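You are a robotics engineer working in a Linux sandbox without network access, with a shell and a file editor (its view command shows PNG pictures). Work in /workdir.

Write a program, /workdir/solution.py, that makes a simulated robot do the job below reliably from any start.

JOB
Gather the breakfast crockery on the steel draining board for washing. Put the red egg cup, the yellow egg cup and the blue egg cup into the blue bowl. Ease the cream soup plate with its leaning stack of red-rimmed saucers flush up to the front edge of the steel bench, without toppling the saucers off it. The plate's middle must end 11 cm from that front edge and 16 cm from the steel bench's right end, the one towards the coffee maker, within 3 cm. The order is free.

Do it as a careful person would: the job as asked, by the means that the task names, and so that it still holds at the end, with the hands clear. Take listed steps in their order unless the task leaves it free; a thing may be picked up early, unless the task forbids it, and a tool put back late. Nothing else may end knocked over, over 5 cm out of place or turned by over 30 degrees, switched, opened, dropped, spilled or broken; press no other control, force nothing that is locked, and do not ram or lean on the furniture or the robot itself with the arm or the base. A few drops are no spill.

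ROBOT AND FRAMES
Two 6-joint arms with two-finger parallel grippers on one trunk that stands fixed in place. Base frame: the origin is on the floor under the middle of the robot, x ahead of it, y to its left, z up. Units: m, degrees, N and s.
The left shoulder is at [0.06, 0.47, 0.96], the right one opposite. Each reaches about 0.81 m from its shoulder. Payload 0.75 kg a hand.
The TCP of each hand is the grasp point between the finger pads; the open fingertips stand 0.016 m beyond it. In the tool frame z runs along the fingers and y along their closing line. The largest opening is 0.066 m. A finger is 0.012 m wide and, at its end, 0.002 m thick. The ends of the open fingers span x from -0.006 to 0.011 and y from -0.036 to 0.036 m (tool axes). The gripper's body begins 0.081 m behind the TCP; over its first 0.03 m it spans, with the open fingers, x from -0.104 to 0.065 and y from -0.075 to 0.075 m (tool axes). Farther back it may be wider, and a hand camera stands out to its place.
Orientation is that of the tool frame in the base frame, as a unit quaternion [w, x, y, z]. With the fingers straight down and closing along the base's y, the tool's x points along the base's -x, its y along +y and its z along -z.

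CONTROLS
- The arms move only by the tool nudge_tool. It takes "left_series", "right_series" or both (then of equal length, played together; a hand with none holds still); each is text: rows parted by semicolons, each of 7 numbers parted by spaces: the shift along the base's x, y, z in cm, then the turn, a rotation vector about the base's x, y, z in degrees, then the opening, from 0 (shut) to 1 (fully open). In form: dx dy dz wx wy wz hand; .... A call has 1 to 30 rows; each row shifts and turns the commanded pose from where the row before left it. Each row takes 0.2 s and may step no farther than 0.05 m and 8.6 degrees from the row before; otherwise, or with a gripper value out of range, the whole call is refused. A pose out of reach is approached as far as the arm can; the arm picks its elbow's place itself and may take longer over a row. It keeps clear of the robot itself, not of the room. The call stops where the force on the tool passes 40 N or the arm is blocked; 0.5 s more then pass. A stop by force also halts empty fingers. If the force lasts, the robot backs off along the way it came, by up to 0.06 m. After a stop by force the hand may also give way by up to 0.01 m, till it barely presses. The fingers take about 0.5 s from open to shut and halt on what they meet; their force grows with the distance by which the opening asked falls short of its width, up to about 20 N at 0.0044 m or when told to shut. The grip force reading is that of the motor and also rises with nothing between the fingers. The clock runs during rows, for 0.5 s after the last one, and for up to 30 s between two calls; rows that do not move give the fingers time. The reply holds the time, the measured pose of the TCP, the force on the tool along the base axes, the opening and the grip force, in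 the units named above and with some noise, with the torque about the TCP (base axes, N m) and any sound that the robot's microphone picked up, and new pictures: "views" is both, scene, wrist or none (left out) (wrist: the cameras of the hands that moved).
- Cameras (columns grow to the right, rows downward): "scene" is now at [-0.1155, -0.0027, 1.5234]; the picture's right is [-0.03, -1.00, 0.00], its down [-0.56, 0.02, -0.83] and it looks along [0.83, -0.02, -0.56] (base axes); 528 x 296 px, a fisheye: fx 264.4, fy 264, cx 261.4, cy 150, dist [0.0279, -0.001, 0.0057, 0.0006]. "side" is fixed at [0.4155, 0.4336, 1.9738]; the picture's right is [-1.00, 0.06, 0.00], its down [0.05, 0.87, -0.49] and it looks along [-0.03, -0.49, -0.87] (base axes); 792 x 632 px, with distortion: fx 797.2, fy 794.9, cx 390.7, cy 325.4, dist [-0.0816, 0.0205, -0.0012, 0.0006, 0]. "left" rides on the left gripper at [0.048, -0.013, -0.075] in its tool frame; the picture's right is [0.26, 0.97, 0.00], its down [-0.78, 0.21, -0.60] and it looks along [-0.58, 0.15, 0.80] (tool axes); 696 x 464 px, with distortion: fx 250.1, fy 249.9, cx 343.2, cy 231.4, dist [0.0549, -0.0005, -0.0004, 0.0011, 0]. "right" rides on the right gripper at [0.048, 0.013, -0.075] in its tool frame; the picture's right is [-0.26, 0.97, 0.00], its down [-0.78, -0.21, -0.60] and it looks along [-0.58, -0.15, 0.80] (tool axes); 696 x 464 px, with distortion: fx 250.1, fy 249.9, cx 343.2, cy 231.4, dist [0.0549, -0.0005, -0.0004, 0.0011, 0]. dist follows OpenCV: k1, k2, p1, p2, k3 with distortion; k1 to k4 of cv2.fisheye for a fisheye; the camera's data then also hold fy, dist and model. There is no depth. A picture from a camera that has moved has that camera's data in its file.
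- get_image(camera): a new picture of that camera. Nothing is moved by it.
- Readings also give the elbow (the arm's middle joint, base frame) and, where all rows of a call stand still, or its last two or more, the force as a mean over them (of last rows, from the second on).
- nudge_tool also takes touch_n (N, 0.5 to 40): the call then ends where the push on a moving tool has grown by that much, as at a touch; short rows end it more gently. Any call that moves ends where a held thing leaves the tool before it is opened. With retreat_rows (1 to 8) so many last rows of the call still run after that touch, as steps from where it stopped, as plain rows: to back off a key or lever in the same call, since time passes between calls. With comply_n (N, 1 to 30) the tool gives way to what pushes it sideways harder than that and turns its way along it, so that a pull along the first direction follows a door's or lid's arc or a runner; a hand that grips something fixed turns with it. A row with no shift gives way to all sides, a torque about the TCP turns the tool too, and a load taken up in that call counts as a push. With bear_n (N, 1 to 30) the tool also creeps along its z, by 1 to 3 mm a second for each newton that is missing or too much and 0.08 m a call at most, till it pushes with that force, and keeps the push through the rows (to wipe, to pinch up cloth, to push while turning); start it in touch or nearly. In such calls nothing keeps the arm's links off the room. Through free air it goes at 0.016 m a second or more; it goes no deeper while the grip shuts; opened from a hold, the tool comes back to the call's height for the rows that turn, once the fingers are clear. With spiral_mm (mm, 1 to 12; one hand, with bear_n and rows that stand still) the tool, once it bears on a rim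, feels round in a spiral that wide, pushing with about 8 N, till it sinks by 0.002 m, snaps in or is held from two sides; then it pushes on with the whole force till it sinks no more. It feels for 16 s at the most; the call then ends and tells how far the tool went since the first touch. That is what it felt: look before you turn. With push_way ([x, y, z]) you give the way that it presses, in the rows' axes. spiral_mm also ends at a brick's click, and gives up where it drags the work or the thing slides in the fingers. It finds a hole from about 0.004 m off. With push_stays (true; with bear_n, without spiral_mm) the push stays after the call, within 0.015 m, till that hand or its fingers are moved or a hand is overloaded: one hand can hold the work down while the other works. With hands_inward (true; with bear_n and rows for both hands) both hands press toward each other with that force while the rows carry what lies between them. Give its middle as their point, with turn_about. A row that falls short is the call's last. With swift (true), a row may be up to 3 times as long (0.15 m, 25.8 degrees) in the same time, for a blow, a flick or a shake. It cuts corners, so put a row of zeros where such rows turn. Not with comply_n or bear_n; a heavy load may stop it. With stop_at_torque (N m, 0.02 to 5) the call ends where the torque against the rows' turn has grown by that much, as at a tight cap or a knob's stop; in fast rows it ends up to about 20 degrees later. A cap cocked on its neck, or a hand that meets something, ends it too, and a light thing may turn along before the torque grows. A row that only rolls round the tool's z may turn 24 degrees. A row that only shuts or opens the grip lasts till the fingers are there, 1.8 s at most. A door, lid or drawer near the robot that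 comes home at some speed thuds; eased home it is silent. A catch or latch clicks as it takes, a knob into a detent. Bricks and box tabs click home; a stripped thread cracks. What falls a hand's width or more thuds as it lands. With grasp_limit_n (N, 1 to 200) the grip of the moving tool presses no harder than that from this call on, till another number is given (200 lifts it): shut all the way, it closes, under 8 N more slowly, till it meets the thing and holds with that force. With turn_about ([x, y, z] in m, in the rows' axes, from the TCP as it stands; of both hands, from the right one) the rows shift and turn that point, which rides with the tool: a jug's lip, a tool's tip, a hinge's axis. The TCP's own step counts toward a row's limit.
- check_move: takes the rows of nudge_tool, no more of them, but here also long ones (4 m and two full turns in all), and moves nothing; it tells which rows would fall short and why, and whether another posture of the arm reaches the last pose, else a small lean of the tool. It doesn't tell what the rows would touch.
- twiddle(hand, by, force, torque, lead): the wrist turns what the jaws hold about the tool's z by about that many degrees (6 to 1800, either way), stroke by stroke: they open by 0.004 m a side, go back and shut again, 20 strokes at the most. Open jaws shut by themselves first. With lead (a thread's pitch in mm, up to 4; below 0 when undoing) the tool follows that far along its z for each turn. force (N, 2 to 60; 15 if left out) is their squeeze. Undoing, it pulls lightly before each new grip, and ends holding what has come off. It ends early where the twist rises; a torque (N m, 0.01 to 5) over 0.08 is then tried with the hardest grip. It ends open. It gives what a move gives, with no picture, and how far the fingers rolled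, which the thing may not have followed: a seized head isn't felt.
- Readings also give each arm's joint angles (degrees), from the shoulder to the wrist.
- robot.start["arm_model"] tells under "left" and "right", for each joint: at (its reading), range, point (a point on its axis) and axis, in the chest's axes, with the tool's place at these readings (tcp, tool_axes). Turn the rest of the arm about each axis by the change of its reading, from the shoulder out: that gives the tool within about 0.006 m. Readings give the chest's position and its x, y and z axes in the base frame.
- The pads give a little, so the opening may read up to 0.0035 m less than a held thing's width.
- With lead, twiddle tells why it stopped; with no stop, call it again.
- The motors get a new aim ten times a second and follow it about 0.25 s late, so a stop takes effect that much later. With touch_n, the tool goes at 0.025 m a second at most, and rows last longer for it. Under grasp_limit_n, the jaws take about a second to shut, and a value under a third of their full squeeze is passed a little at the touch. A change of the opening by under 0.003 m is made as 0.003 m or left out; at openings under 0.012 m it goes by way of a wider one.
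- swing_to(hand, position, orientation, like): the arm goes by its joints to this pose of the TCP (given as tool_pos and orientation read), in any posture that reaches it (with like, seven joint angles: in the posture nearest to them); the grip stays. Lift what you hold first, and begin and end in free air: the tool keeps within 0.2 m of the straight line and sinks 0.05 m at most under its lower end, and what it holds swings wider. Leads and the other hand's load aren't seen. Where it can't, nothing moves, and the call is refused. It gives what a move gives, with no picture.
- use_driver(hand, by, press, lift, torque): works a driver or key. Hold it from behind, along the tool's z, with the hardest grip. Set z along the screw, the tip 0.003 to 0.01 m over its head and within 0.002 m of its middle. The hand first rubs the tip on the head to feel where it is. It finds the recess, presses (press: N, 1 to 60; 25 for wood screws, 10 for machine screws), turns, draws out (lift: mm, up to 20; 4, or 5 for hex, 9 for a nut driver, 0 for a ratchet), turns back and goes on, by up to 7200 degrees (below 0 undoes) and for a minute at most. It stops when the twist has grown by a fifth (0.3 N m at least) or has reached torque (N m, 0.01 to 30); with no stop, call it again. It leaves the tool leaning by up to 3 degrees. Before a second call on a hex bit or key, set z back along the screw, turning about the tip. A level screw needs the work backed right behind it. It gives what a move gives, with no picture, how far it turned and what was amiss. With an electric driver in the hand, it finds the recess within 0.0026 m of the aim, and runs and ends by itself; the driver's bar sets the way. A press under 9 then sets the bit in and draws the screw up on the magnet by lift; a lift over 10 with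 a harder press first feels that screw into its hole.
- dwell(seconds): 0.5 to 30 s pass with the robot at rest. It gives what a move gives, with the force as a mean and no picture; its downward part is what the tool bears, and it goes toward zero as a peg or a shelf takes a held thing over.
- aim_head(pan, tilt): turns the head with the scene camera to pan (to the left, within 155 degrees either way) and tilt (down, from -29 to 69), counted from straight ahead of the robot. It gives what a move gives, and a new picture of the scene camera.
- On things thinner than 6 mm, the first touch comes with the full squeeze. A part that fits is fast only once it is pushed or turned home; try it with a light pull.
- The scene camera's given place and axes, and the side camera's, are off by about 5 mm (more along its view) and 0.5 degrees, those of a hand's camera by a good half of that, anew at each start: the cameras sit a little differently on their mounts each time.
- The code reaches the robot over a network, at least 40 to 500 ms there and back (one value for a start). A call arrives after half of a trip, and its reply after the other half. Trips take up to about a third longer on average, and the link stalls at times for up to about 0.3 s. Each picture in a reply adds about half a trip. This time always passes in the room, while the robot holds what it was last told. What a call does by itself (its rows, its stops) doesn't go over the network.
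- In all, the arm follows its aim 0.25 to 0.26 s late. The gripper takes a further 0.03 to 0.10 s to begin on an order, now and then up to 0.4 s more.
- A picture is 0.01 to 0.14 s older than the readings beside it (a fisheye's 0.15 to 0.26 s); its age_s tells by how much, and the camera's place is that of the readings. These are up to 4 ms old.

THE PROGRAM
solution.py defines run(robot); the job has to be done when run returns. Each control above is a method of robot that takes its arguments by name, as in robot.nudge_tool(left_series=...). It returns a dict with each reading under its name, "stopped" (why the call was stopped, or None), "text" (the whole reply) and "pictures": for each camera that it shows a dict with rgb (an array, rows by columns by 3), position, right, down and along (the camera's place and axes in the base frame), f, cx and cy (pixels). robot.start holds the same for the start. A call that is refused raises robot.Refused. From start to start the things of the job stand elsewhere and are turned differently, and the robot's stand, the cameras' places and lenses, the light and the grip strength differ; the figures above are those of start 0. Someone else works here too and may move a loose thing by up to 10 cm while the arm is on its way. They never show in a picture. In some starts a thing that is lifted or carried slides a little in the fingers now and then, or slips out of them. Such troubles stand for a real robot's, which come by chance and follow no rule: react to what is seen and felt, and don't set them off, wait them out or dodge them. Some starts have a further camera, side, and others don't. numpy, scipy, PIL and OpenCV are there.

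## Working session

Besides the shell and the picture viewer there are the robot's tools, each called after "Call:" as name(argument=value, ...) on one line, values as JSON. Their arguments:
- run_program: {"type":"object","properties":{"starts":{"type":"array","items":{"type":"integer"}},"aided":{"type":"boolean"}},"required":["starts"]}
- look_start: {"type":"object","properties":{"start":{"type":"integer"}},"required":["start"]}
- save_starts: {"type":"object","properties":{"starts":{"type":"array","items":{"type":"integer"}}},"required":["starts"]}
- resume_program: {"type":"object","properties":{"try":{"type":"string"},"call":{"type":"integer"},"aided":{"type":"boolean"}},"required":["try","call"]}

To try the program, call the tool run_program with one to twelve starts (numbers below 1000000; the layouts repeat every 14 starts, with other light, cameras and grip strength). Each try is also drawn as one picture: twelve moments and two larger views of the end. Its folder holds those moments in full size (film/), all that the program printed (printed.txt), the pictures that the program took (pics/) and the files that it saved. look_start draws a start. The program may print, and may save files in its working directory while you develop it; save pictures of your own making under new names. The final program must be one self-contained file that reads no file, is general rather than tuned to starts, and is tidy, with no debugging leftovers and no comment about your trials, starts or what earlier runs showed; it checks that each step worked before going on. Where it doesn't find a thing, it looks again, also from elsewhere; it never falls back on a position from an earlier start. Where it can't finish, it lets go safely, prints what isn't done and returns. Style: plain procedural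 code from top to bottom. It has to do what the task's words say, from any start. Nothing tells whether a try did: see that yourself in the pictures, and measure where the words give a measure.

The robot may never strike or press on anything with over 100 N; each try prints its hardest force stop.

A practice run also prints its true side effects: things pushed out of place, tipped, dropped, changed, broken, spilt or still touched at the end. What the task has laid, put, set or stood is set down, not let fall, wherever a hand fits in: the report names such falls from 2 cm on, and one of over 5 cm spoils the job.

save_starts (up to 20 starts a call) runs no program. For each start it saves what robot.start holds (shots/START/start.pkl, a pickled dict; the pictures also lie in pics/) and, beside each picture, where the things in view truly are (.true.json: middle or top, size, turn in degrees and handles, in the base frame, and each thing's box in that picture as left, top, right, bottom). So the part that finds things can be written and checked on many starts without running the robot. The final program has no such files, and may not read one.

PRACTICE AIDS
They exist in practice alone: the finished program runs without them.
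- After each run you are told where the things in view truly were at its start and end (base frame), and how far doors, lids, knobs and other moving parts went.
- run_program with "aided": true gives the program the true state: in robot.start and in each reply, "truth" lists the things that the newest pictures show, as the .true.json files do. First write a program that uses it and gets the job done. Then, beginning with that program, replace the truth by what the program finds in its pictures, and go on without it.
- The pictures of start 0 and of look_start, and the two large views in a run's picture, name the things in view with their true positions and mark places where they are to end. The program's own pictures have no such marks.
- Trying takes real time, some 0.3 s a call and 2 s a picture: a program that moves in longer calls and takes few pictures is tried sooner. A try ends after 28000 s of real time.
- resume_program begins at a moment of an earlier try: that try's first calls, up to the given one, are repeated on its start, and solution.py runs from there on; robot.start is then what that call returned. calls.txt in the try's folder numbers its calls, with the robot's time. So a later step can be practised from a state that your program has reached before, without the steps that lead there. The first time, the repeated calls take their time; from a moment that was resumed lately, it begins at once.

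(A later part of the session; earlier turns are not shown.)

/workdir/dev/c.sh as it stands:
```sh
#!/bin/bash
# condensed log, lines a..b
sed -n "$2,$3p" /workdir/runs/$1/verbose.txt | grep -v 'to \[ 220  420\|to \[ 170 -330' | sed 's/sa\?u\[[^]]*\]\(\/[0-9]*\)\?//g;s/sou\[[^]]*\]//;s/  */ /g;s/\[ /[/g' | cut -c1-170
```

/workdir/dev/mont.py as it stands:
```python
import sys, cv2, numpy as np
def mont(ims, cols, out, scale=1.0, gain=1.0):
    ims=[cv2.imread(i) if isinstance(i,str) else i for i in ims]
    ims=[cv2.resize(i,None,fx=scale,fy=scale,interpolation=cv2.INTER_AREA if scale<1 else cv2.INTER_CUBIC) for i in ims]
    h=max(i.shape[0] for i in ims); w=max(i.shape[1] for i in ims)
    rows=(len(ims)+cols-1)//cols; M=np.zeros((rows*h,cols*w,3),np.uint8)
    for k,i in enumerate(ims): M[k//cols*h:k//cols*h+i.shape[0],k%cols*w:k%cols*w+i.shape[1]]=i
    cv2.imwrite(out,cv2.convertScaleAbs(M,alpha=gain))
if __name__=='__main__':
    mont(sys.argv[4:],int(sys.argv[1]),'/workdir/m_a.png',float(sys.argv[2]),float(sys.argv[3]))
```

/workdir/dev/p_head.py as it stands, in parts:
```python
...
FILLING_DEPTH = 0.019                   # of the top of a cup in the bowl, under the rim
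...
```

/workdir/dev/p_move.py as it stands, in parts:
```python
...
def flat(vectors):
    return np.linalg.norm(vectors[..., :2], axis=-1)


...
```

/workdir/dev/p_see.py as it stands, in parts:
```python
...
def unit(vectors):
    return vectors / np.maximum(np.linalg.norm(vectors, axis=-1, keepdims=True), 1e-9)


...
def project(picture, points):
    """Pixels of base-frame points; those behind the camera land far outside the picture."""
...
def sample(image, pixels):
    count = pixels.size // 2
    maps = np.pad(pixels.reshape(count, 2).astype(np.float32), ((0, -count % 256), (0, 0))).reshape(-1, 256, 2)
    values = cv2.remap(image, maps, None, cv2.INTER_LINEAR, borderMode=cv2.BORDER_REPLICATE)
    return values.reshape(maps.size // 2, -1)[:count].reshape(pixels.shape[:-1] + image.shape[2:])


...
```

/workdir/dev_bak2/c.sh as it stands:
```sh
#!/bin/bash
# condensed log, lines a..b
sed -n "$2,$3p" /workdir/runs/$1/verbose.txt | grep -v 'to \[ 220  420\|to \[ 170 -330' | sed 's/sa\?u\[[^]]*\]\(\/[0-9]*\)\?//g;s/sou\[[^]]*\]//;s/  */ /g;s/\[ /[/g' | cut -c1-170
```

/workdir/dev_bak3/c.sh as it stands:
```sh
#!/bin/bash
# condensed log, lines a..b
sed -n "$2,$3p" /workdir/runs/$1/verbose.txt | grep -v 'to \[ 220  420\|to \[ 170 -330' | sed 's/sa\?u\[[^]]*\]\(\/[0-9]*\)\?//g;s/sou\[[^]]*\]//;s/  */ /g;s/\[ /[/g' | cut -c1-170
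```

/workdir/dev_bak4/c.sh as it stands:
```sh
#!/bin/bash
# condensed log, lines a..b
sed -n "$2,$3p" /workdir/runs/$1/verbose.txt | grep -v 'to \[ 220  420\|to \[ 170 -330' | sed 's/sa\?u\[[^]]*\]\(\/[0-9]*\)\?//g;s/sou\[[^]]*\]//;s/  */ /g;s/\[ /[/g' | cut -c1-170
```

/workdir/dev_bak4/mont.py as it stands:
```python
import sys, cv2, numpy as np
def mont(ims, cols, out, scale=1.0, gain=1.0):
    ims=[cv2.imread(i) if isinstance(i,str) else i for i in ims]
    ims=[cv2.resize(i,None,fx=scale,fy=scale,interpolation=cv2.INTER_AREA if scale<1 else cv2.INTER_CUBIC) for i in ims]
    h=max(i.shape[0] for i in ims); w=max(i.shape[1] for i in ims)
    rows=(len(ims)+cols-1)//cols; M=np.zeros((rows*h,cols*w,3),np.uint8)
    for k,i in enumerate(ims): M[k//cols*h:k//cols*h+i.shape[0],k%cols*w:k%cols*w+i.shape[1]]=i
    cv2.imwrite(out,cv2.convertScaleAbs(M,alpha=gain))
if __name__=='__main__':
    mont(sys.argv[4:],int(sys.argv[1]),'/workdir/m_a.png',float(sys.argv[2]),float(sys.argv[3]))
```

Call:
run_program(starts=[6,10,8,11,12,3], aided=true)

```text
start 6: the program ran to its end; ended at 236 s after 142 calls; force stops 0; side effects: none; picture: runs/022_start6/film.png
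truly, at the start (base frame, m): egg cup middle [0.414, -0.16, 0.92], turned -127.0 degrees; bowl middle [0.588, 0.014, 0.932], turned 141.0 degrees; egg cup middle [0.43, 0.026, 0.92], turned -71.0 degrees; egg cup middle [0.406, -0.072, 0.92], turned 74.0 degrees; soup plate middle [0.6, -0.2, 0.92], turned -90.0 degrees; steel draining board top [0.55, -0.13, 0.9], turned -90.0 degrees; coffee maker switch middle [0.524, -0.436, 1.01], turned to -0.0 degrees (shut 0.0, open 24.0); saucer middle [0.605, -0.211, 0.925], turned -90.0 degrees; saucer middle [0.6, -0.206, 0.916], turned -90.0 degrees; small jar middle [0.43, -0.428, 0.851], turned -90.0 degrees; coffee maker middle [0.504, -0.555, 1.076], turned -136.0 degrees; filter holder middle [0.444, -0.621, 1.15], turned -116.0 degrees; coffee maker water arm with the filter lid middle [0.465, -0.6, 1.228], turned to 0.0 degrees (shut 0.0, open 75.0); pull-out bread board middle [0.591, -0.147, 0.836], slid to 0.0 (shut 0.0, open 0.32)
truly, at the end (base frame, m): egg cup middle [0.536, 0.017, 0.957], turned -88.0 degrees; bowl middle [0.573, 0.02, 0.932], turned 141.0 degrees; egg cup middle [0.578, 0.006, 0.924], turned -47.0 degrees; egg cup middle [0.565, 0.047, 0.941], turned 77.0 degrees; soup plate middle [0.6, -0.2, 0.92], turned -90.0 degrees; steel draining board top [0.55, -0.13, 0.9], turned -90.0 degrees; filter holder middle [0.444, -0.621, 1.15], turned -116.0 degrees; coffee maker switch middle [0.524, -0.436, 1.01], turned to -0.0 degrees (shut 0.0, open 24.0); coffee maker water arm with the filter lid middle [0.465, -0.6, 1.228], turned to 0.0 degrees (shut 0.0, open 75.0); small jar middle [0.43, -0.428, 0.851], turned -90.0 degrees; coffee jug middle [0.446, -0.628, 1.024], turned -104.0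 degrees; coffee maker middle [0.504, -0.555, 1.076], turned -136.0 degrees
truly, parts that move: coffee maker switch turns from 0 (shut) to 24 (open) degrees: -0 at the start, -0 to -0 on the way, -0 at the end; coffee maker water arm with the filter lid turns from 0 (shut) to 75 (open) degrees: 0 at the start, 0 to 0 on the way, 0 at the end; pull-out bread board slides from 0 (shut) to 320 (open) mm: 0 at the start, 0 to 0 on the way, 0 at the end; dishwasher power button slides from 0 (shut) to 4 (open) mm: -0 at the start, -0 to -0 on the way, -0 at the end; top sink bench drawer slides from 0 (shut) to 380 (open) mm: 0 at the start, 0 to 0 on the way, 0 at the end; second sink bench drawer slides from 0 (shut) to 380 (open) mm: 0 at the start, 0 to 0 on the way, 0 at the end; tap spout turns from -50 (shut) to 50 (open) degrees: 18 at the start, 18 to 18 on the way, 18 at the end; tap lever turns from 0 (shut) to 25 (open) degrees: -0 at the start, -0 to -0 on the way, -0 at the end
Done.

start 10: the program ran to its end; ended at 253 s after 132 calls; force stops 3, the hardest at 40 N; side effects: none; picture: runs/022_start10/film.png
truly, at the start (base frame, m): egg cup middle [0.354, -0.152, 0.92], turned 106.0 degrees; bowl middle [0.621, 0.074, 0.932], turned 72.0 degrees; egg cup middle [0.487, 0.067, 0.92], turned -11.0 degrees; egg cup middle [0.368, -0.03, 0.92], turned -76.0 degrees; soup plate middle [0.55, -0.15, 0.92], turned -90.0 degrees; steel draining board top [0.5, -0.08, 0.9], turned -90.0 degrees; coffee maker switch middle [0.474, -0.386, 1.01], turned to -0.0 degrees (shut 0.0, open 24.0); saucer middle [0.555, -0.161, 0.925], turned -90.0 degrees; saucer middle [0.55, -0.156, 0.916], turned -90.0 degrees; small jar middle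 [0.38, -0.378, 0.851], turned -90.0 degrees; pull-out bread board middle [0.541, -0.097, 0.836], slid to 0.0 (shut 0.0, open 0.32); coffee maker middle [0.454, -0.505, 1.076], turned -136.0 degrees
truly, at the end (base frame, m): egg cup middle [0.592, 0.053, 0.958], turned 159.0 degrees; bowl middle [0.626, 0.071, 0.932], turned 70.0 degrees; egg cup middle [0.635, 0.059, 0.924], turned 0.0 degrees; egg cup middle [0.613, 0.096, 0.94], turned -74.0 degrees; soup plate middle [0.55, -0.15, 0.92], turned -90.0 degrees; steel draining board top [0.5, -0.08, 0.9], turned -90.0 degrees; filter holder middle [0.394, -0.571, 1.15], turned -116.0 degrees; coffee maker water arm with the filter lid middle [0.415, -0.55, 1.228], turned to 0.0 degrees (shut 0.0, open 75.0); coffee maker switch middle [0.474, -0.386, 1.01], turned to -0.0 degrees (shut 0.0, open 24.0); coffee jug middle [0.396, -0.578, 1.024], turned -104.0 degrees; small jar middle [0.38, -0.378, 0.851], turned -90.0 degrees; coffee maker middle [0.454, -0.505, 1.076], turned -136.0 degrees; dishwasher power button middle [0.296, -0.383, 0.757], slid to -0.0 (shut 0.0, open 0.004); kettle switch middle [0.368, -0.482, 1.536], turned to 0.0 degrees (shut 0.0, open 14.0); dishwasher start button middle [0.296, -0.455, 0.757], slid to -0.0 (shut 0.0, open 0.004)
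truly, parts that move: coffee maker switch turns from 0 (shut) to 24 (open) degrees: -0 at the start, -0 to -0 on the way, -0 at the end; pull-out bread board slides from 0 (shut) to 320 (open) mm: 0 at the start, 0 to 0 on the way, 0 at the end; coffee maker water arm with the filter lid turns from 0 (shut) to 75 (open) degrees: 0 at the start, 0 to 0 on the way, 0 at the end; dishwasher power button slides from 0 (shut) to 4 (open) mm: -0 at the start, -0 to -0 on the way, -0 at the end; dishwasher start button slides from 0 (shut) to 4 (open) mm: -0 at the start, -0 to -0 on the way, -0 at the end; top sink bench drawer slides from 0 (shut) to 380 (open) mm: 0 at the start, 0 to 0 on the way, 0 at the end; tap spout turns from -50 (shut) to 50 (open) degrees: 18 at the start, 18 to 18 on the way, 18 at the end; second sink bench drawer slides from 0 (shut) to 380 (open) mm: 0 at the start, 0 to 0 on the way, 0 at the end
STOP left 41.7 stopped in row 1 (left hand): the force on the tool passed its limit at 40 N (the readings are from after the stop); the commanded pose is now the measured one
STOP left 44.4 stopped in row 1 (left hand): the force on the tool passed its limit at 40 N (the readings are from after the stop); the commanded pose is now the measured one
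Done.

start 8: the program ran to its end; ended at 225 s after 129 calls; force stops 0; side effects: none; picture: runs/022_start8/film.png
truly, at the start (base frame, m): egg cup middle [0.325, -0.041, 0.92], turned 28.0 degrees; bowl middle [0.425, 0.097, 0.932], turned -94.0 degrees; egg cup middle [0.277, 0.134, 0.92], turned 80.0 degrees; egg cup middle [0.278, 0.061, 0.92], turned 44.0 degrees; soup plate middle [0.5, -0.1, 0.92], turned -90.0 degrees; steel draining board top [0.45, -0.03, 0.9], turned -90.0 degrees; saucer middle [0.505, -0.111, 0.925], turned -90.0 degrees; saucer middle [0.5, -0.106, 0.916], turned -90.0 degrees; coffee maker switch middle [0.424, -0.336, 1.01], turned to -0.0 degrees (shut 0.0, open 24.0); pull-out bread board middle [0.491, -0.046, 0.836], slid to 0.0 (shut 0.0, open 0.32); small jar middle [0.33, -0.328, 0.851], turned -90.0 degrees; coffee maker middle [0.404, -0.455, 1.076], turned -136.0 degrees; coffee maker water arm with the filter lid middle [0.365, -0.5, 1.228], turned to 0.0 degrees (shut 0.0, open 75.0); filter holder middle [0.344, -0.521, 1.15], turned -116.0 degrees; sink squeegee middle [0.695, -0.001, 1.001], turned -90.0 degrees; top sink bench drawer middle [0.458, -0.046, 0.745], slid to 0.0 (shut 0.0, open 0.38)
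truly, at the end (base frame, m): egg cup middle [0.43, 0.119, 0.939], turned -20.0 degrees; bowl middle [0.42, 0.096, 0.932], turned -95.0 degrees; egg cup middle [0.429, 0.078, 0.929], turned 92.0 degrees; egg cup middle [0.39, 0.088, 0.945], turned 92.0 degrees; soup plate middle [0.5, -0.1, 0.92], turned -90.0 degrees; steel draining board top [0.45, -0.03, 0.9], turned -90.0 degrees; filter holder middle [0.344, -0.521, 1.15], turned -116.0 degrees; coffee maker water arm with the filter lid middle [0.365, -0.5, 1.228], turned to 0.0 degrees (shut 0.0, open 75.0); coffee jug middle [0.346, -0.528, 1.024], turned -104.0 degrees; coffee maker switch middle [0.424, -0.336, 1.01], turned to -0.0 degrees (shut 0.0, open 24.0); coffee maker middle [0.404, -0.455, 1.076], turned -136.0 degrees; small jar middle [0.33, -0.328, 0.851], turned -90.0 degrees; coffee maker tank lid middle [0.526, -0.438, 1.274], turned to 100.0 degrees (shut 0.0, open 105.0); dishwasher power button middle [0.246, -0.333, 0.757], slid to -0.0 (shut 0.0, open 0.004); dishwasher start button middle [0.246, -0.405, 0.757], slid to -0.0 (shut 0.0, open 0.004); kettle switch middle [0.318, -0.432, 1.536], turned to 0.0 degrees (shut 0.0, open 14.0)
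truly, parts that move: coffee maker switch turns from 0 (shut) to 24 (open) degrees: -0 at the start, -0 to -0 on the way, -0 at the end; pull-out bread board slides from 0 (shut) to 320 (open) mm: 0 at the start, 0 to 0 on the way, 0 at the end; coffee maker water arm with the filter lid turns from 0 (shut) to 75 (open) degrees: 0 at the start, 0 to 0 on the way, 0 at the end; top sink bench drawer slides from 0 (shut) to 380 (open) mm: 0 at the start, 0 to 0 on the way, 0 at the end; coffee maker tank lid turns from 0 (shut) to 105 (open) degrees: 100 at the start, 100 to 100 on the way, 100 at the end; dishwasher power button slides from 0 (shut) to 4 (open) mm: -0 at the start, -0 to -0 on the way, -0 at the end; dishwasher start button slides from 0 (shut) to 4 (open) mm: -0 at the start, -0 to -0 on the way, -0 at the end; kettle switch turns from 0 (shut) to 14 (open) degrees: 0 at the start, 0 to 0 on the way, 0 at the end
Setback: the yellow egg cup has changed its place
Done.

start 11: the program ran to its end; ended at 243 s after 151 calls; force stops 0; side effects: none; picture: runs/022_start11/film.png
truly, at the start (base frame, m): egg cup middle [0.34, -0.259, 0.92], turned -143.0 degrees; bowl middle [0.504, 0.085, 0.932], turned -178.0 degrees; egg cup middle [0.322, 0.094, 0.92], turned 155.0 degrees; egg cup middle [0.389, -0.117, 0.92], turned -105.0 degrees; soup plate middle [0.55, -0.15, 0.92], turned -90.0 degrees; steel draining board top [0.5, -0.08, 0.9], turned -90.0 degrees; coffee maker switch middle [0.474, -0.386, 1.01], turned to -0.0 degrees (shut 0.0, open 24.0); saucer middle [0.555, -0.161, 0.925], turned -90.0 degrees; saucer middle [0.55, -0.156, 0.916], turned -90.0 degrees; small jar middle [0.38, -0.378, 0.851], turned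 -90.0 degrees; coffee maker middle [0.454, -0.505, 1.076], turned -136.0 degrees; filter holder middle [0.394, -0.571, 1.15], turned -116.0 degrees; coffee maker water arm with the filter lid middle [0.415, -0.55, 1.228], turned to 0.0 degrees (shut 0.0, open 75.0); coffee jug middle [0.396, -0.578, 1.024], turned -104.0 degrees; pull-out bread board middle [0.541, -0.096, 0.836], slid to 0.0 (shut 0.0, open 0.32); coffee maker tank lid middle [0.576, -0.488, 1.274], turned to 100.0 degrees (shut 0.0, open 105.0)
truly, at the end (base frame, m): egg cup middle [0.477, 0.085, 0.942], turned -97.0 degrees; bowl middle [0.504, 0.085, 0.932], turned 166.0 degrees; egg cup middle [0.512, 0.063, 0.931], turned 169.0 degrees; egg cup middle [0.524, 0.102, 0.939], turned -177.0 degrees; soup plate middle [0.55, -0.15, 0.92], turned -90.0 degrees; steel draining board top [0.5, -0.08, 0.9], turned -90.0 degrees; filter holder middle [0.394, -0.571, 1.15], turned -116.0 degrees; coffee maker water arm with the filter lid middle [0.415, -0.55, 1.228], turned to 0.0 degrees (shut 0.0, open 75.0); coffee maker switch middle [0.474, -0.386, 1.01], turned to -0.0 degrees (shut 0.0, open 24.0); coffee jug middle [0.396, -0.578, 1.024], turned -104.0 degrees; small jar middle [0.38, -0.378, 0.851], turned -90.0 degrees; coffee maker middle [0.454, -0.505, 1.076], turned -136.0 degrees; dishwasher power button middle [0.296, -0.383, 0.757], slid to -0.0 (shut 0.0, open 0.004); dishwasher start button middle [0.296, -0.455, 0.757], slid to -0.0 (shut 0.0, open 0.004); kettle switch middle [0.368, -0.482, 1.536], turned to 0.0 degrees (shut 0.0, open 14.0)
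truly, parts that move: coffee maker switch turns from 0 (shut) to 24 (open) degrees: -0 at the start, -0 to -0 on the way, -0 at the end; coffee maker water arm with the filter lid turns from 0 (shut) to 75 (open) degrees: 0 at the start, 0 to 0 on the way, 0 at the end; pull-out bread board slides from 0 (shut) to 320 (open) mm: 0 at the start, 0 to 0 on the way, 0 at the end; coffee maker tank lid turns from 0 (shut) to 105 (open) degrees: 100 at the start, 100 to 100 on the way, 100 at the end; dishwasher power button slides from 0 (shut) to 4 (open) mm: -0 at the start, -0 to -0 on the way, -0 at the end; dishwasher start button slides from 0 (shut) to 4 (open) mm: -0 at the start, -0 to -0 on the way, -0 at the end; top sink bench drawer slides from 0 (shut) to 380 (open) mm: 0 at the start, 0 to 0 on the way, 0 at the end; second sink bench drawer slides from 0 (shut) to 380 (open) mm: 0 at the start, 0 to 0 on the way, 0 at the end
Setback: the yellow egg cup is not where it was
Done.

start 12: the program ran to its end; ended at 192 s after 110 calls; force stops 0; side effects: none; picture: runs/022_start12/film.png
truly, at the start (base frame, m): egg cup middle [0.345, -0.101, 0.92], turned -177.0 degrees; bowl middle [0.578, 0.078, 0.932], turned -77.0 degrees; egg cup middle [0.33, 0.105, 0.92], turned 120.0 degrees; egg cup middle [0.451, 0.021, 0.92], turned 72.0 degrees; soup plate middle [0.55, -0.15, 0.92], turned -90.0 degrees; steel draining board top [0.5, -0.08, 0.9], turned -90.0 degrees; saucer middle [0.555, -0.161, 0.925], turned -90.0 degrees; coffee maker switch middle [0.474, -0.386, 1.01], turned to -0.0 degrees (shut 0.0, open 24.0); saucer middle [0.55, -0.156, 0.916], turned -90.0 degrees; small jar middle [0.38, -0.378, 0.851],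 turned -90.0 degrees; pull-out bread board middle [0.541, -0.096, 0.836], slid to 0.0 (shut 0.0, open 0.32); coffee maker middle [0.454, -0.505, 1.076], turned -136.0 degrees
truly, at the end (base frame, m): egg cup middle [0.581, 0.07, 0.961], turned -127.0 degrees; bowl middle [0.569, 0.086, 0.932], turned -63.0 degrees; egg cup middle [0.575, 0.073, 0.924], turned 137.0 degrees; egg cup middle [0.562, 0.113, 0.938], turned 63.0 degrees; soup plate middle [0.55, -0.15, 0.92], turned -90.0 degrees; steel draining board top [0.5, -0.08, 0.9], turned -90.0 degrees; filter holder middle [0.394, -0.571, 1.15], turned -116.0 degrees; coffee maker water arm with the filter lid middle [0.415, -0.55, 1.228], turned to 0.0 degrees (shut 0.0, open 75.0); coffee maker switch middle [0.474, -0.386, 1.01], turned to -0.0 degrees (shut 0.0, open 24.0); coffee jug middle [0.396, -0.578, 1.024], turned -104.0 degrees; small jar middle [0.38, -0.378, 0.851], turned -90.0 degrees; coffee maker middle [0.454, -0.505, 1.076], turned -136.0 degrees; dishwasher power button middle [0.296, -0.383, 0.757], slid to -0.0 (shut 0.0, open 0.004); dishwasher start button middle [0.296, -0.455, 0.757], slid to -0.0 (shut 0.0, open 0.004)
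truly, parts that move: coffee maker switch turns from 0 (shut) to 24 (open) degrees: -0 at the start, -0 to -0 on the way, -0 at the end; pull-out bread board slides from 0 (shut) to 320 (open) mm: 0 at the start, 0 to 0 on the way, 0 at the end; coffee maker water arm with the filter lid turns from 0 (shut) to 75 (open) degrees: 0 at the start, 0 to 0 on the way, 0 at the end; dishwasher power button slides from 0 (shut) to 4 (open) mm: -0 at the start, -0 to -0 on the way, -0 at the end; dishwasher start button slides from 0 (shut) to 4 (open) mm: -0 at the start, -0 to -0 on the way, -0 at the end; top sink bench drawer slides from 0 (shut) to 380 (open) mm: 0 at the start, 0 to 0 on the way, 0 at the end; second sink bench drawer slides from 0 (shut) to 380 (open) mm: 0 at the start, 0 to 0 on the way, 0 at the end
Done.

start 3: the program ran to its end; ended at 269 s after 128 calls; force stops 0; side effects: none; picture: runs/022_start3/film.png
truly, at the start (base frame, m): egg cup middle [0.296, -0.1, 0.92], turned -81.0 degrees; bowl middle [0.555, 0.105, 0.932], turned 179.0 degrees; egg cup middle [0.347, 0.138, 0.92], turned -159.0 degrees; egg cup middle [0.283, 0.033, 0.92], turned 67.0 degrees; soup plate middle [0.5, -0.1, 0.92], turned -90.0 degrees; steel draining board top [0.45, -0.03, 0.9], turned -90.0 degrees; coffee maker switch middle [0.424, -0.336, 1.01], turned to -0.0 degrees (shut 0.0, open 24.0); saucer middle [0.505, -0.111, 0.925], turned -90.0 degrees; saucer middle [0.5, -0.106, 0.916], turned -90.0 degrees; small jar middle [0.33, -0.328, 0.851], turned -90.0 degrees; coffee maker middle [0.404, -0.455, 1.076], turned -136.0 degrees; coffee maker water arm with the filter lid middle [0.365, -0.5, 1.228], turned to 0.0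 degrees (shut 0.0, open 75.0); filter holder middle [0.344, -0.521, 1.15], turned -116.0 degrees; pull-out bread board middle [0.491, -0.046, 0.836], slid to 0.0 (shut 0.0, open 0.32); coffee jug middle [0.346, -0.528, 1.024], turned -104.0 degrees; coffee maker tank lid middle [0.526, -0.438, 1.274], turned to 100.0 degrees (shut 0.0, open 105.0)
truly, at the end (base frame, m): egg cup middle [0.572, 0.133, 0.942], turned -122.0 degrees; bowl middle [0.556, 0.11, 0.932], turned 164.0 degrees; egg cup middle [0.526, 0.113, 0.945], turned -133.0 degrees; egg cup middle [0.566, 0.094, 0.928], turned 57.0 degrees; soup plate middle [0.5, -0.1, 0.92], turned -90.0 degrees; steel draining board top [0.45, -0.03, 0.9], turned -90.0 degrees; filter holder middle [0.344, -0.521, 1.15], turned -116.0 degrees; coffee maker water arm with the filter lid middle [0.365, -0.5, 1.228], turned to 0.0 degrees (shut 0.0, open 75.0); coffee maker switch middle [0.424, -0.336, 1.01], turned to -0.0 degrees (shut 0.0, open 24.0); coffee jug middle [0.346, -0.528, 1.024], turned -104.0 degrees; coffee maker middle [0.404, -0.455, 1.076], turned -136.0 degrees; coffee maker tank lid middle [0.526, -0.438, 1.274], turned to 100.0 degrees (shut 0.0, open 105.0); dishwasher power button middle [0.246, -0.333, 0.757], slid to -0.0 (shut 0.0, open 0.004); dishwasher start button middle [0.246, -0.405, 0.757], slid to -0.0 (shut 0.0, open 0.004); kettle switch middle [0.318, -0.432, 1.536], turned to 0.0 degrees (shut 0.0, open 14.0)
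truly, parts that move: coffee maker switch turns from 0 (shut) to 24 (open) degrees: -0 at the start, -0 to -0 on the way, -0 at the end; coffee maker water arm with the filter lid turns from 0 (shut) to 75 (open) degrees: 0 at the start, 0 to 0 on the way, 0 at the end; pull-out bread board slides from 0 (shut) to 320 (open) mm: 0 at the start, 0 to 0 on the way, 0 at the end; coffee maker tank lid turns from 0 (shut) to 105 (open) degrees: 100 at the start, 100 to 100 on the way, 100 at the end; dishwasher power button slides from 0 (shut) to 4 (open) mm: -0 at the start, -0 to -0 on the way, -0 at the end; dishwasher start button slides from 0 (shut) to 4 (open) mm: -0 at the start, -0 to -0 on the way, -0 at the end; kettle switch turns from 0 (shut) to 14 (open) degrees: 0 at the start, 0 to 0 on the way, 0 at the end; top sink bench drawer slides from 0 (shut) to 380 (open) mm: 0 at the start, 0 to 0 on the way, 0 at the end
Setback: the red egg cup has changed its place
Done.
```

```bash
cd /workdir/dev; ./n.sh 022; python t33.py 022
```

```text
== 022_start10
    [ 14 -10 -28] -1 dz [-5, -6, -6] held b(8,-4,0) z929 r10/4 -> b(8,-4,0) z924 r12
    [-4 32 -8] -18 dz [1, 1, -1] held b(0,0,0) z925 r16/2 z952 r32/9 -> b(0,4,0) z925 r14/1 z939 r28/34
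    [-32 -14 -6] 17 dz [0, 1, 3] held b(1,0,0) z924 r14 z940 r29/36 z958 r39/22 -> b(-3,-3,0) z924 r15 z940 r28/32 z958 r38/21
== 022_start11
    [ 12 -10 -33] 1 dz [-2, 1, 0] held b(2,-2,0) z929 r13/4 -> b(2,-2,0) z924 r13
     !! the yellow egg cup is not where it was
    [ -4 30 -16] -31 dz [0, 1, 4] held b(2,0,0) z925 r13/2 z948 r32/1 -> b(3,5,0) z926 r16/7 z938 r24/10
    [-34 -6 -10] 19 dz [0, 0, 0] held b(-3,1,0) z928 r18/15 z937 r23/10 z952 r35/1 -> b(-5,-3,0) z931 r23/27 z939 r26/34 z942 r27/12
== 022_start12
    [ 14 -10 -31] 1 dz [-3, -4, 1] held b(7,-4,0) z932 r9/1 -> b(7,-4,0) z924 r9
    [ -4 30 -16] -31 dz [0, 1, 2] held b(0,2,0) z924 r14/1 z946 r30/6 -> b(0,6,0) z925 r14/3 z941 r27/7
    [ 0 -13 -21] 2 dz [6] held b(-2,5,0) z925 r14/2 z941 r29/11 z961 r19/69 -> b(-16,6,0) z924 r14 z938 r28/38 z961 r20/58
== 022_start3
     !! the red egg cup has changed its place
    [ 14 -10 -31] -1 dz [0, 1, 0] held b(1,-1,0) z931 r15/5 -> b(1,-1,0) z924 r12
    [ -4 32 -14] -33 dz [-2, -1, 1] held b(0,2,0) z924 r13/1 z948 r31/1 -> b(0,3,0) z926 r16/6 z939 r25/11
    [-30 -2 -17] 16 dz [2, 4, 4] held b(3,7,0) z929 r20/17 z937 r23/14 z948 r34 -> b(0,3,0) z928 r19/14 z942 r28/37 z945 r30/21
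== 022_start6
    [ 12 -10 -22] 0 dz [-2, -1, 0] held b(0,0,0) z939 r16/10 -> b(0,0,0) z924 r12
    [ -4 30 -10] -1 dz [1, 1, 0] held b(0,0,0) z924 r14 z949 r32/5 -> b(1,6,0) z924 r15/1 z940 r27/26
    [-38 -14 -2] -12 dz [0, 0, 4] held b(-3,-1,0)/1 z925 r15/2 z940 r27/28 z963 r40/10 -> b(-16,0,0) z924 r15 z941 r28/8 z957 r37/25
== 022_start8
    [ 12 -12 -32] -0 dz [-1, -1, 1] held b(0,0,0) z931 r15/1 -> b(0,0,0) z924 r13
     !! the yellow egg cup has changed its place
    [ 2 32 -14] -33 dz [1, 1, -1] held b(0,2,0) z926 r16/5 z947 r28/2 -> b(0,2,0) z927 r17/8 z940 r26/10
    [-32 -6 -13] 33 dz [0, 1, 1] held b(-2,1,0) z929 r20/15 z937 r25/16 z949 r35/2 -> b(-5,-3,0) z929 r20/18 z939 r25/23 z945 r31/7
022.11    R590 (r16 a -36 z926 t 7) (r24 a 140 z938 t10) sep 175 | (r23 a -30 z931 t27) (r26 a  81 z939 t34) (r27 a-140 z942 t12) mv 6 6
022.3     R615 (r16 a -32 z926 t 6) (r25 a 142 z939 t11) sep 174 | (r19 a -22 z928 t14) (r28 a  91 z942 t37) (r30 a-150 z945 t21) mv 3 3
022.8     R520 (r17 a -16 z927 t 8) (r26 a 138 z940 t10) sep 154 | (r20 a -18 z929 t18) (r25 a 112 z939 t23) (r31 a-120 z945 t 7) mv 2 6
022.6     R695 (r15 a -34 z924 t 1) (r27 a 154 z940 t26) sep 172 | (r15 a -30 z924 t 0) (r28 a 147 z941 t 8) (r37 a-135 z957 t25) mv 6 16
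022.10    R693 (r14 a -21 z925 t 1) (r28 a 148 z939 t34) sep 169 | (r15 a -18 z924 t 0) (r28 a 152 z940 t32) (r38 a-117 z958 t21) mv 4 4
022.12    R654 (r14 a -23 z925 t 3) (r27 a 135 z941 t 7) sep 158 | (r14 a -29 z924 t 0) (r28 a 141 z938 t38) (r20 a -17 z961 t58) mv 6 17
```

```bash
cd /workdir/dev; n=$(grep -n '^set_in_bowl' ../runs/022_start12/verbose.txt | sed -n 2p | cut -d: -f1); ./c.sh 022_start12 $((n+14)) $((n+75))
```

```text
 l t94 to [579 101 966] tilt35 err [0 2 0] F26 w40.9 
 lowered t98 [579 101 960] err [1 0 2] cup from rim [-4 30 -16] aside -31
 look 14 left egg[345 -101 920] bow[585 76 932] egg[594 65 924]/1 egg[581 106 946]/6 
let_go left
 l t102 to [578 99 1025] tilt35 err [2 1 -3] F24 w65.8 
 l t104 to [545 101 1065] tilt30 err [3 0 4] F8 w65.8 
 l t110 to [545 101 1065] tilt30 err [-5 1 27] F7 w65.8 
 l t112 to [545 101 1065] tilt30 err [2 -3 -23] F33 w65.8 
 look 15 left egg[345 -101 920] bow[585 80 932] egg[592 68 925]/3 egg[581 107 941]/7 
 l t119 to [545 101 1065] tilt30 err [-2 3 24] F30 w65.8 
 l t121 to [545 101 1065] tilt30 err [5 0 -23] F33 w65.8 
 dish bowl [591 83 966] [-4. 1.] 0.60 err [6 3 3]
 patch red 170 [14 -19]
 patch yellow 376 [-5 32]
 look 16 scene egg[345 -101 920] bow[585 80 932] egg[592 68 925]/3 egg[581 107 941]/7 
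 scene True [296 -306] {'plate': [560, -155], 'bowl': [598, 76], 'blue': [352, -104]} [0.09, 0.2, 0.81] {'red', 'yellow'} way [-154 9]
pick_cup left blue
 l t132 to [324 -48 1036] tilt35 err [-1 2 -13] F18 w65.8 
 l t133 to [324 -48 1036] tilt35 err [1 -4 2] F7 w65.8 
 look 17 left egg[345 -101 920] bow[585 80 932] egg[592 68 925]/3 egg[581 107 941]/7 
 cup blue [339 -109 930] [-1. 3.] 1.07 err [-6 -8 10]
 l t135 to [325 -80 996] tilt35 err [0 -1 -1] F20 w65.8 
 look 18 left egg[345 -101 920] bow[585 80 932] egg[592 68 925]/3 egg[581 107 941]/7 
 cup blue [338 -108 926] [-0. 1.] 1.04 err [-7 -7 6]
 l t138 to [338 -108 952] tilt35 err [-1 1 -2] F21 w65.8 
 lowered t142 [338 -108 942] err [0 -1 -2] 
 look 19 left egg[345 -101 920] bow[585 80 932] egg[592 68 925]/3 egg[581 107 941]/7 
 cup blue [339 -109 926] [0. -0.] 0.90 err [-6 -8 6]
set_in_bowl left
 l t146 to [338 -109 1025] tilt36 err [1 -2 10] F22 w40.6 
 l t150 to [558 106 1035] tilt40 err [0 -1 -3] F22 w40.6 
 look 20 left egg[563 109 1012]/4 bow[585 80 932] egg[592 68 925]/3 egg[581 107 941]/7 
 cup blue [559 104 1018] [-4. 2.] 0.58 err [-4 -5 6]
 dish bowl [581 74 966] [1. -0.] 0.51 err [-4 -6 2]
 l t153 to [569 77 1025] tilt35 err [1 -1 -7] F28 w40.6 
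 look 21 left egg[572 82 998]/1 bow[585 80 932] egg[592 68 925]/3 egg[581 107 941]/7 
 cup blue [570 76 1003] [0. -0.] 0.60 err [-2 -6 5]
 dish bowl [584 74 966] [0. -0.] 0.52 err [-1 -6 2]
 l t156 to [584 61 969] tilt35 err [4 -1 26] F18 w40.6 
 lowered t164 [584 61 959] err [4 -3 6] cup from rim [0 -13 -21] aside 2
 look 22 left egg[588 67 961]/69 bow[583 85 932] egg[582 71 925]/2 egg[576 113 941]/11 
let_go left
 l t168 to [586 62 1025] tilt36 err [0 -3 -1] F31 w66.1 
 l t169 to [546 102 1071] tilt30 err [4 -4 -5] F32 w66.1 
 l t176 to [546 102 1071] tilt30 err [-4 3 12] F20 w66.1 
 l t178 to [546 102 1071] tilt30 err [1 -2 -13] F35 w66.1 
 look 23 left egg[581 70 961]/58 bow[569 86 932] egg[575 73 924] egg[562 113 938]/38 
 l t184 to [546 102 1071] tilt30 err [-3 3 25] F22 w66.1 
 l t186 to [546 102 1071] tilt30 err [4 0 -23] F32 w66.1 
 dish bowl [577 85 965] [-4. -2.] 0.66 err [8 -1 2]
 patch yellow 340 [-5 30]
 patch blue 454 [16 -19]
 look 24 scene egg[581 70 961]/58 bow[569 86 932] egg[575 73 924] egg[562 113 938]/38 
 scene True [296 -305] {'plate': [560, -155], 'bowl': [582, 82]} [0.01, 0.17, 0.36] {'red', 'blue', 'yellow'} way [-154 10]
```

```bash
cd /workdir/dev; n=$(grep -n '^set_in_bowl' ../runs/022_start10/verbose.txt | sed -n 1p | cut -d: -f1); ./c.sh 022_start10 $((n)) $((n+22)); cat lastb.py | head -30
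```

```text
set_in_bowl left
 l t32 to [486 67 1025] tilt35 err [2 1 1] F9 w40.6 
 l t33 to [570 103 1035] tilt45 err [-1 -4 2] F15 w40.6 
 look 4 left egg[354 -152 920] bow[621 74 932] egg[572 95 1016]/13 egg[368 -30 920] 
 cup red [571 98 1021] [-11. 7.] 0.73 err [-1 3 5]
 dish bowl [619 77 965] [1. -1.] 0.45 err [-2 3 2]
 l t37 to [621 75 1025] tilt40 err [3 -2 -2] F34 w40.6 
 look 5 left egg[354 -152 920] bow[621 74 932] egg[625 72 1001]/8 egg[368 -30 920] 
 cup red [624 74 1006] [-8. 3.] 0.69 err [-1 2 5]
 dish bowl [622 76 967] [2. 0.] 0.55 err [1 2 3]
 l t40 to [642 61 977] tilt40 err [-1 4 -15] F19 w40.6 
 lowered t40 [642 61 967] err [-1 4 -5] cup from rim [20 -14 -17] aside -1
 l t42 to [639 63 962] tilt40 err [0 2 8] F30 w40.6 stopped in row 1 (left hand): the force on the tool passed its limit at 40 N (the readings are from after the stop); t
 l t43 to [639 63 962] tilt40 err [2 0 -6] F21 w40.6 
 lowered t43 [639 63 962] err [2 0 -6] cup from rim [17 -12 -22] aside -1
 l t44 to [636 65 956] tilt40 err [0 -2 -7] F31 w40.6 stopped in row 1 (left hand): the force on the tool passed its limit at 40 N (the readings are from after the stop);
 l t45 to [636 65 956] tilt40 err [2 0 -6] F23 w40.6 
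 lowered t45 [636 65 957] err [2 0 -6] cup from rim [14 -10 -28] aside -1
 look 6 left egg[354 -152 920] bow[629 70 932] egg[638 65 929]/4 egg[368 -30 920] 
let_go left
 l t49 to [623 77 1025] tilt40 err [3 0 -8] F14 w65.5 
 l t51 to [576 108 1068] tilt35 err [2 -2 -4] F34 w65.5 
 l t58 to [576 108 1068] tilt35 err [-6 4 22] F21 w65.5 
import sys
exec(open('/workdir/dev/p_head.py').read()+open('/workdir/dev/p_move.py').read()+open('/workdir/dev/p_see.py').read())
import pickle
from mont import mont
ims=[]
for run in sys.argv[3:]:
    L=pickle.load(open(f'/workdir/runs/{run}/log.pkl','rb'))
    ls=[l for l in L if any(f[0]=='cloud' for f in l['fits'])]
    for l in ls[-3:]:
        p=l['pic']; im=p['rgb'][...,::-1].copy(); rim=[f for f in l['fits'] if f[0]=='dish'][0][2]
        u,v=project(p,rim[:3]).astype(int)
        im=np.pad(im,((130,130),(130,130),(0,0)))[v+15:v+245,u+15:u+245].copy(); cv2.putText(im,run,(3,14),0,0.45,(0,255,255),1); ims.append(im)
mont(ims,int(sys.argv[1]),'/workdir/m_a.png',float(sys.argv[2]))
```

```bash
cd /workdir/dev; cat > t34.py <<'EOF'
import sys,pickle,glob
exec(''.join(open('/workdir/dev/'+f).read() for f in ['p_head.py','p_move.py','p_see.py']))
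from mont import mont
ims=[]
for run in sys.argv[3:]:
    L=pickle.load(open(f'/workdir/runs/{run}/log.pkl','rb'))
    ls=[l for l in L if any(f[0]=='cloud' for f in l['fits'])]
    for l in ls[-3:]:
        p=l['pic']; rim=[f for f in l['fits'] if f[0]=='dish'][0][2][:3]
        s=np.arange(0.075,-0.075,-0.0006); P=rim+np.stack(np.meshgrid(s,s,[-FILLING_DEPTH],indexing='ij'),-1)[:,:,0]
        im=sample(p['rgb'],project(p,P))[...,::-1].copy(); px=lambda q:(int((0.075-q[1])/0.0006),int((0.075-q[0])/0.0006))
        for f in l['fits']:
            if f[0]=='cloud':
                for q in f[2]-rim: cv2.circle(im,px(q),0,(0,255,0),-1)
        b=[np.array(t['centre']) for t in l['truth'] if t['name']=='bowl']
        for t in l['truth']:
            if b and t['name']=='egg cup' and flat(np.array(t['centre'])-b[0])<0.06: cv2.circle(im,px(np.array(t['centre'])-b[0]),37,(255,255,255),1)
        cv2.putText(im,run,(3,14),0,0.45,(0,255,255),1); ims.append(im)
mont(ims,int(sys.argv[1]),'/workdir/m_a.png',float(sys.argv[2]))
EOF
python t34.py 3 1.2 022_start12 022_start10 022_start6
```

```text
(no output)
```

View /workdir/m_a.png

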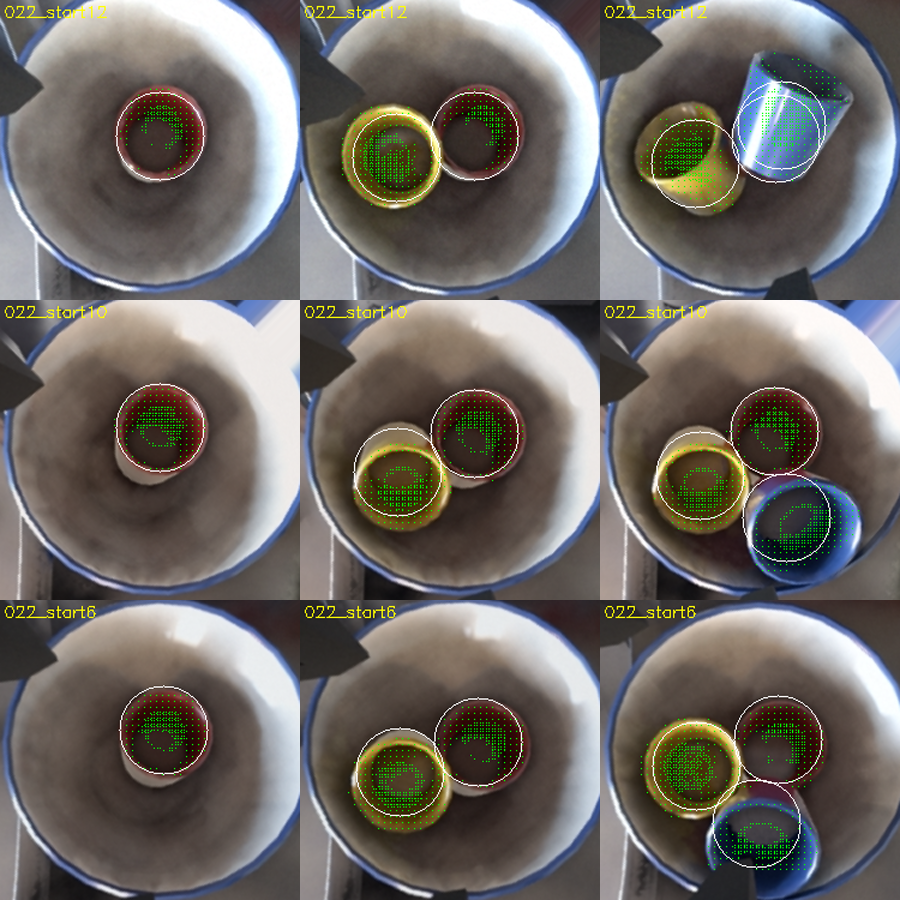

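```bash
cd /workdir/dev; cat > t35.py <<'EOF'
import sys,pickle,glob
exec(''.join(open('/workdir/dev/'+f).read() for f in ['p_head.py','p_move.py','p_see.py']))
R=[]
for f in sorted(sum([glob.glob(f'/workdir/runs/{r}_*/log.pkl') for r in sys.argv[1:]],[])):
    L=pickle.load(open(f,'rb'))
    for k,l in enumerate(L):
        cl=[x for x in l['fits'] if x[0]=='cloud' and len(x[2])]
        b=[np.array(t['centre']) for t in l['truth'] if t['name']=='bowl']
        if not cl or not b or len(cl)==3: continue
        rim=[x for x in l['fits'] if x[0]=='dish'][0][2][:3]
        T=[(np.array(t['centre'])-b[0],t.get('tilt',0)) for t in l['truth'] if t['name']=='egg cup']
        for x in cl:
            P=x[2]-rim; c,r=cv2.minEnclosingCircle((1000*P[:,:2]).astype(np.float32)); c=np.array([*c,0])/1000
            t,tilt=min(T,key=lambda t:flat(t[0]-c)); out=unit(t*[1,1,0])
            R.append((1000*flat(c-t),1000*(c-t)[:2]@out[:2],r,1000*flat(P.mean(axis=0)-t),tilt,1000*flat(t),x[1],f.split('/')[3],k))
for name,sel in (('first',lambda r:r[5]<20),('second',lambda r:r[5]>=20)):
    A=np.array([r[:6] for r in R if sel(r)]); print(name,len(A))
    for j,n in enumerate(['err','radial','radius','meanerr','tilt']): print('  ',n,np.percentile(A[:,j],[0,10,50,90,100]).round(1))
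for r in sorted(R)[-6:]: print(np.round(r[:6],1),r[6:])
EOF
python t35.py 014 015 017 019 020 021 022
```

```text
first 84
   err [0.3 0.8 2.3 4.3 7.6]
   radial [-4.3 -2.5  0.2  3.4  7.6]
   radius [20.7 21.6 22.5 23.7 40.4]
   meanerr [ 0.6  1.9  5.   7.7 14.7]
   tilt [  0.    0.    1.   10.7 180. ]
second 45
   err [ 0.5  1.5  3.4  7.  11.3]
   radial [-2.9 -1.6  1.3  5.4 10.2]
   radius [24.  24.6 25.6 27.7 32.2]
   meanerr [ 1.5  2.8  5.   9.2 12.7]
   tilt [ 1.   5.4 10.  30.8 45. ]
[ 7.   3.9 24.5 10.5 12.  22.5] ('yellow', '017_start22', 23)
[ 7.2  7.2 26.8  8.7  6.  26.4] ('yellow', '017_start23', 26)
[ 7.5  6.8 25.5  6.2 29.  29.6] ('yellow', '021_start11', 15)
[  7.6   7.6  21.2   6.2 167.   15.2] ('red', '017_start27', 21)
[ 9.6  8.3 25.9 11.9  9.  27.1] ('yellow', '021_start8', 19)
[11.3 10.2 26.3 12.7  7.  26.9] ('yellow', '015_start8', 15)
```

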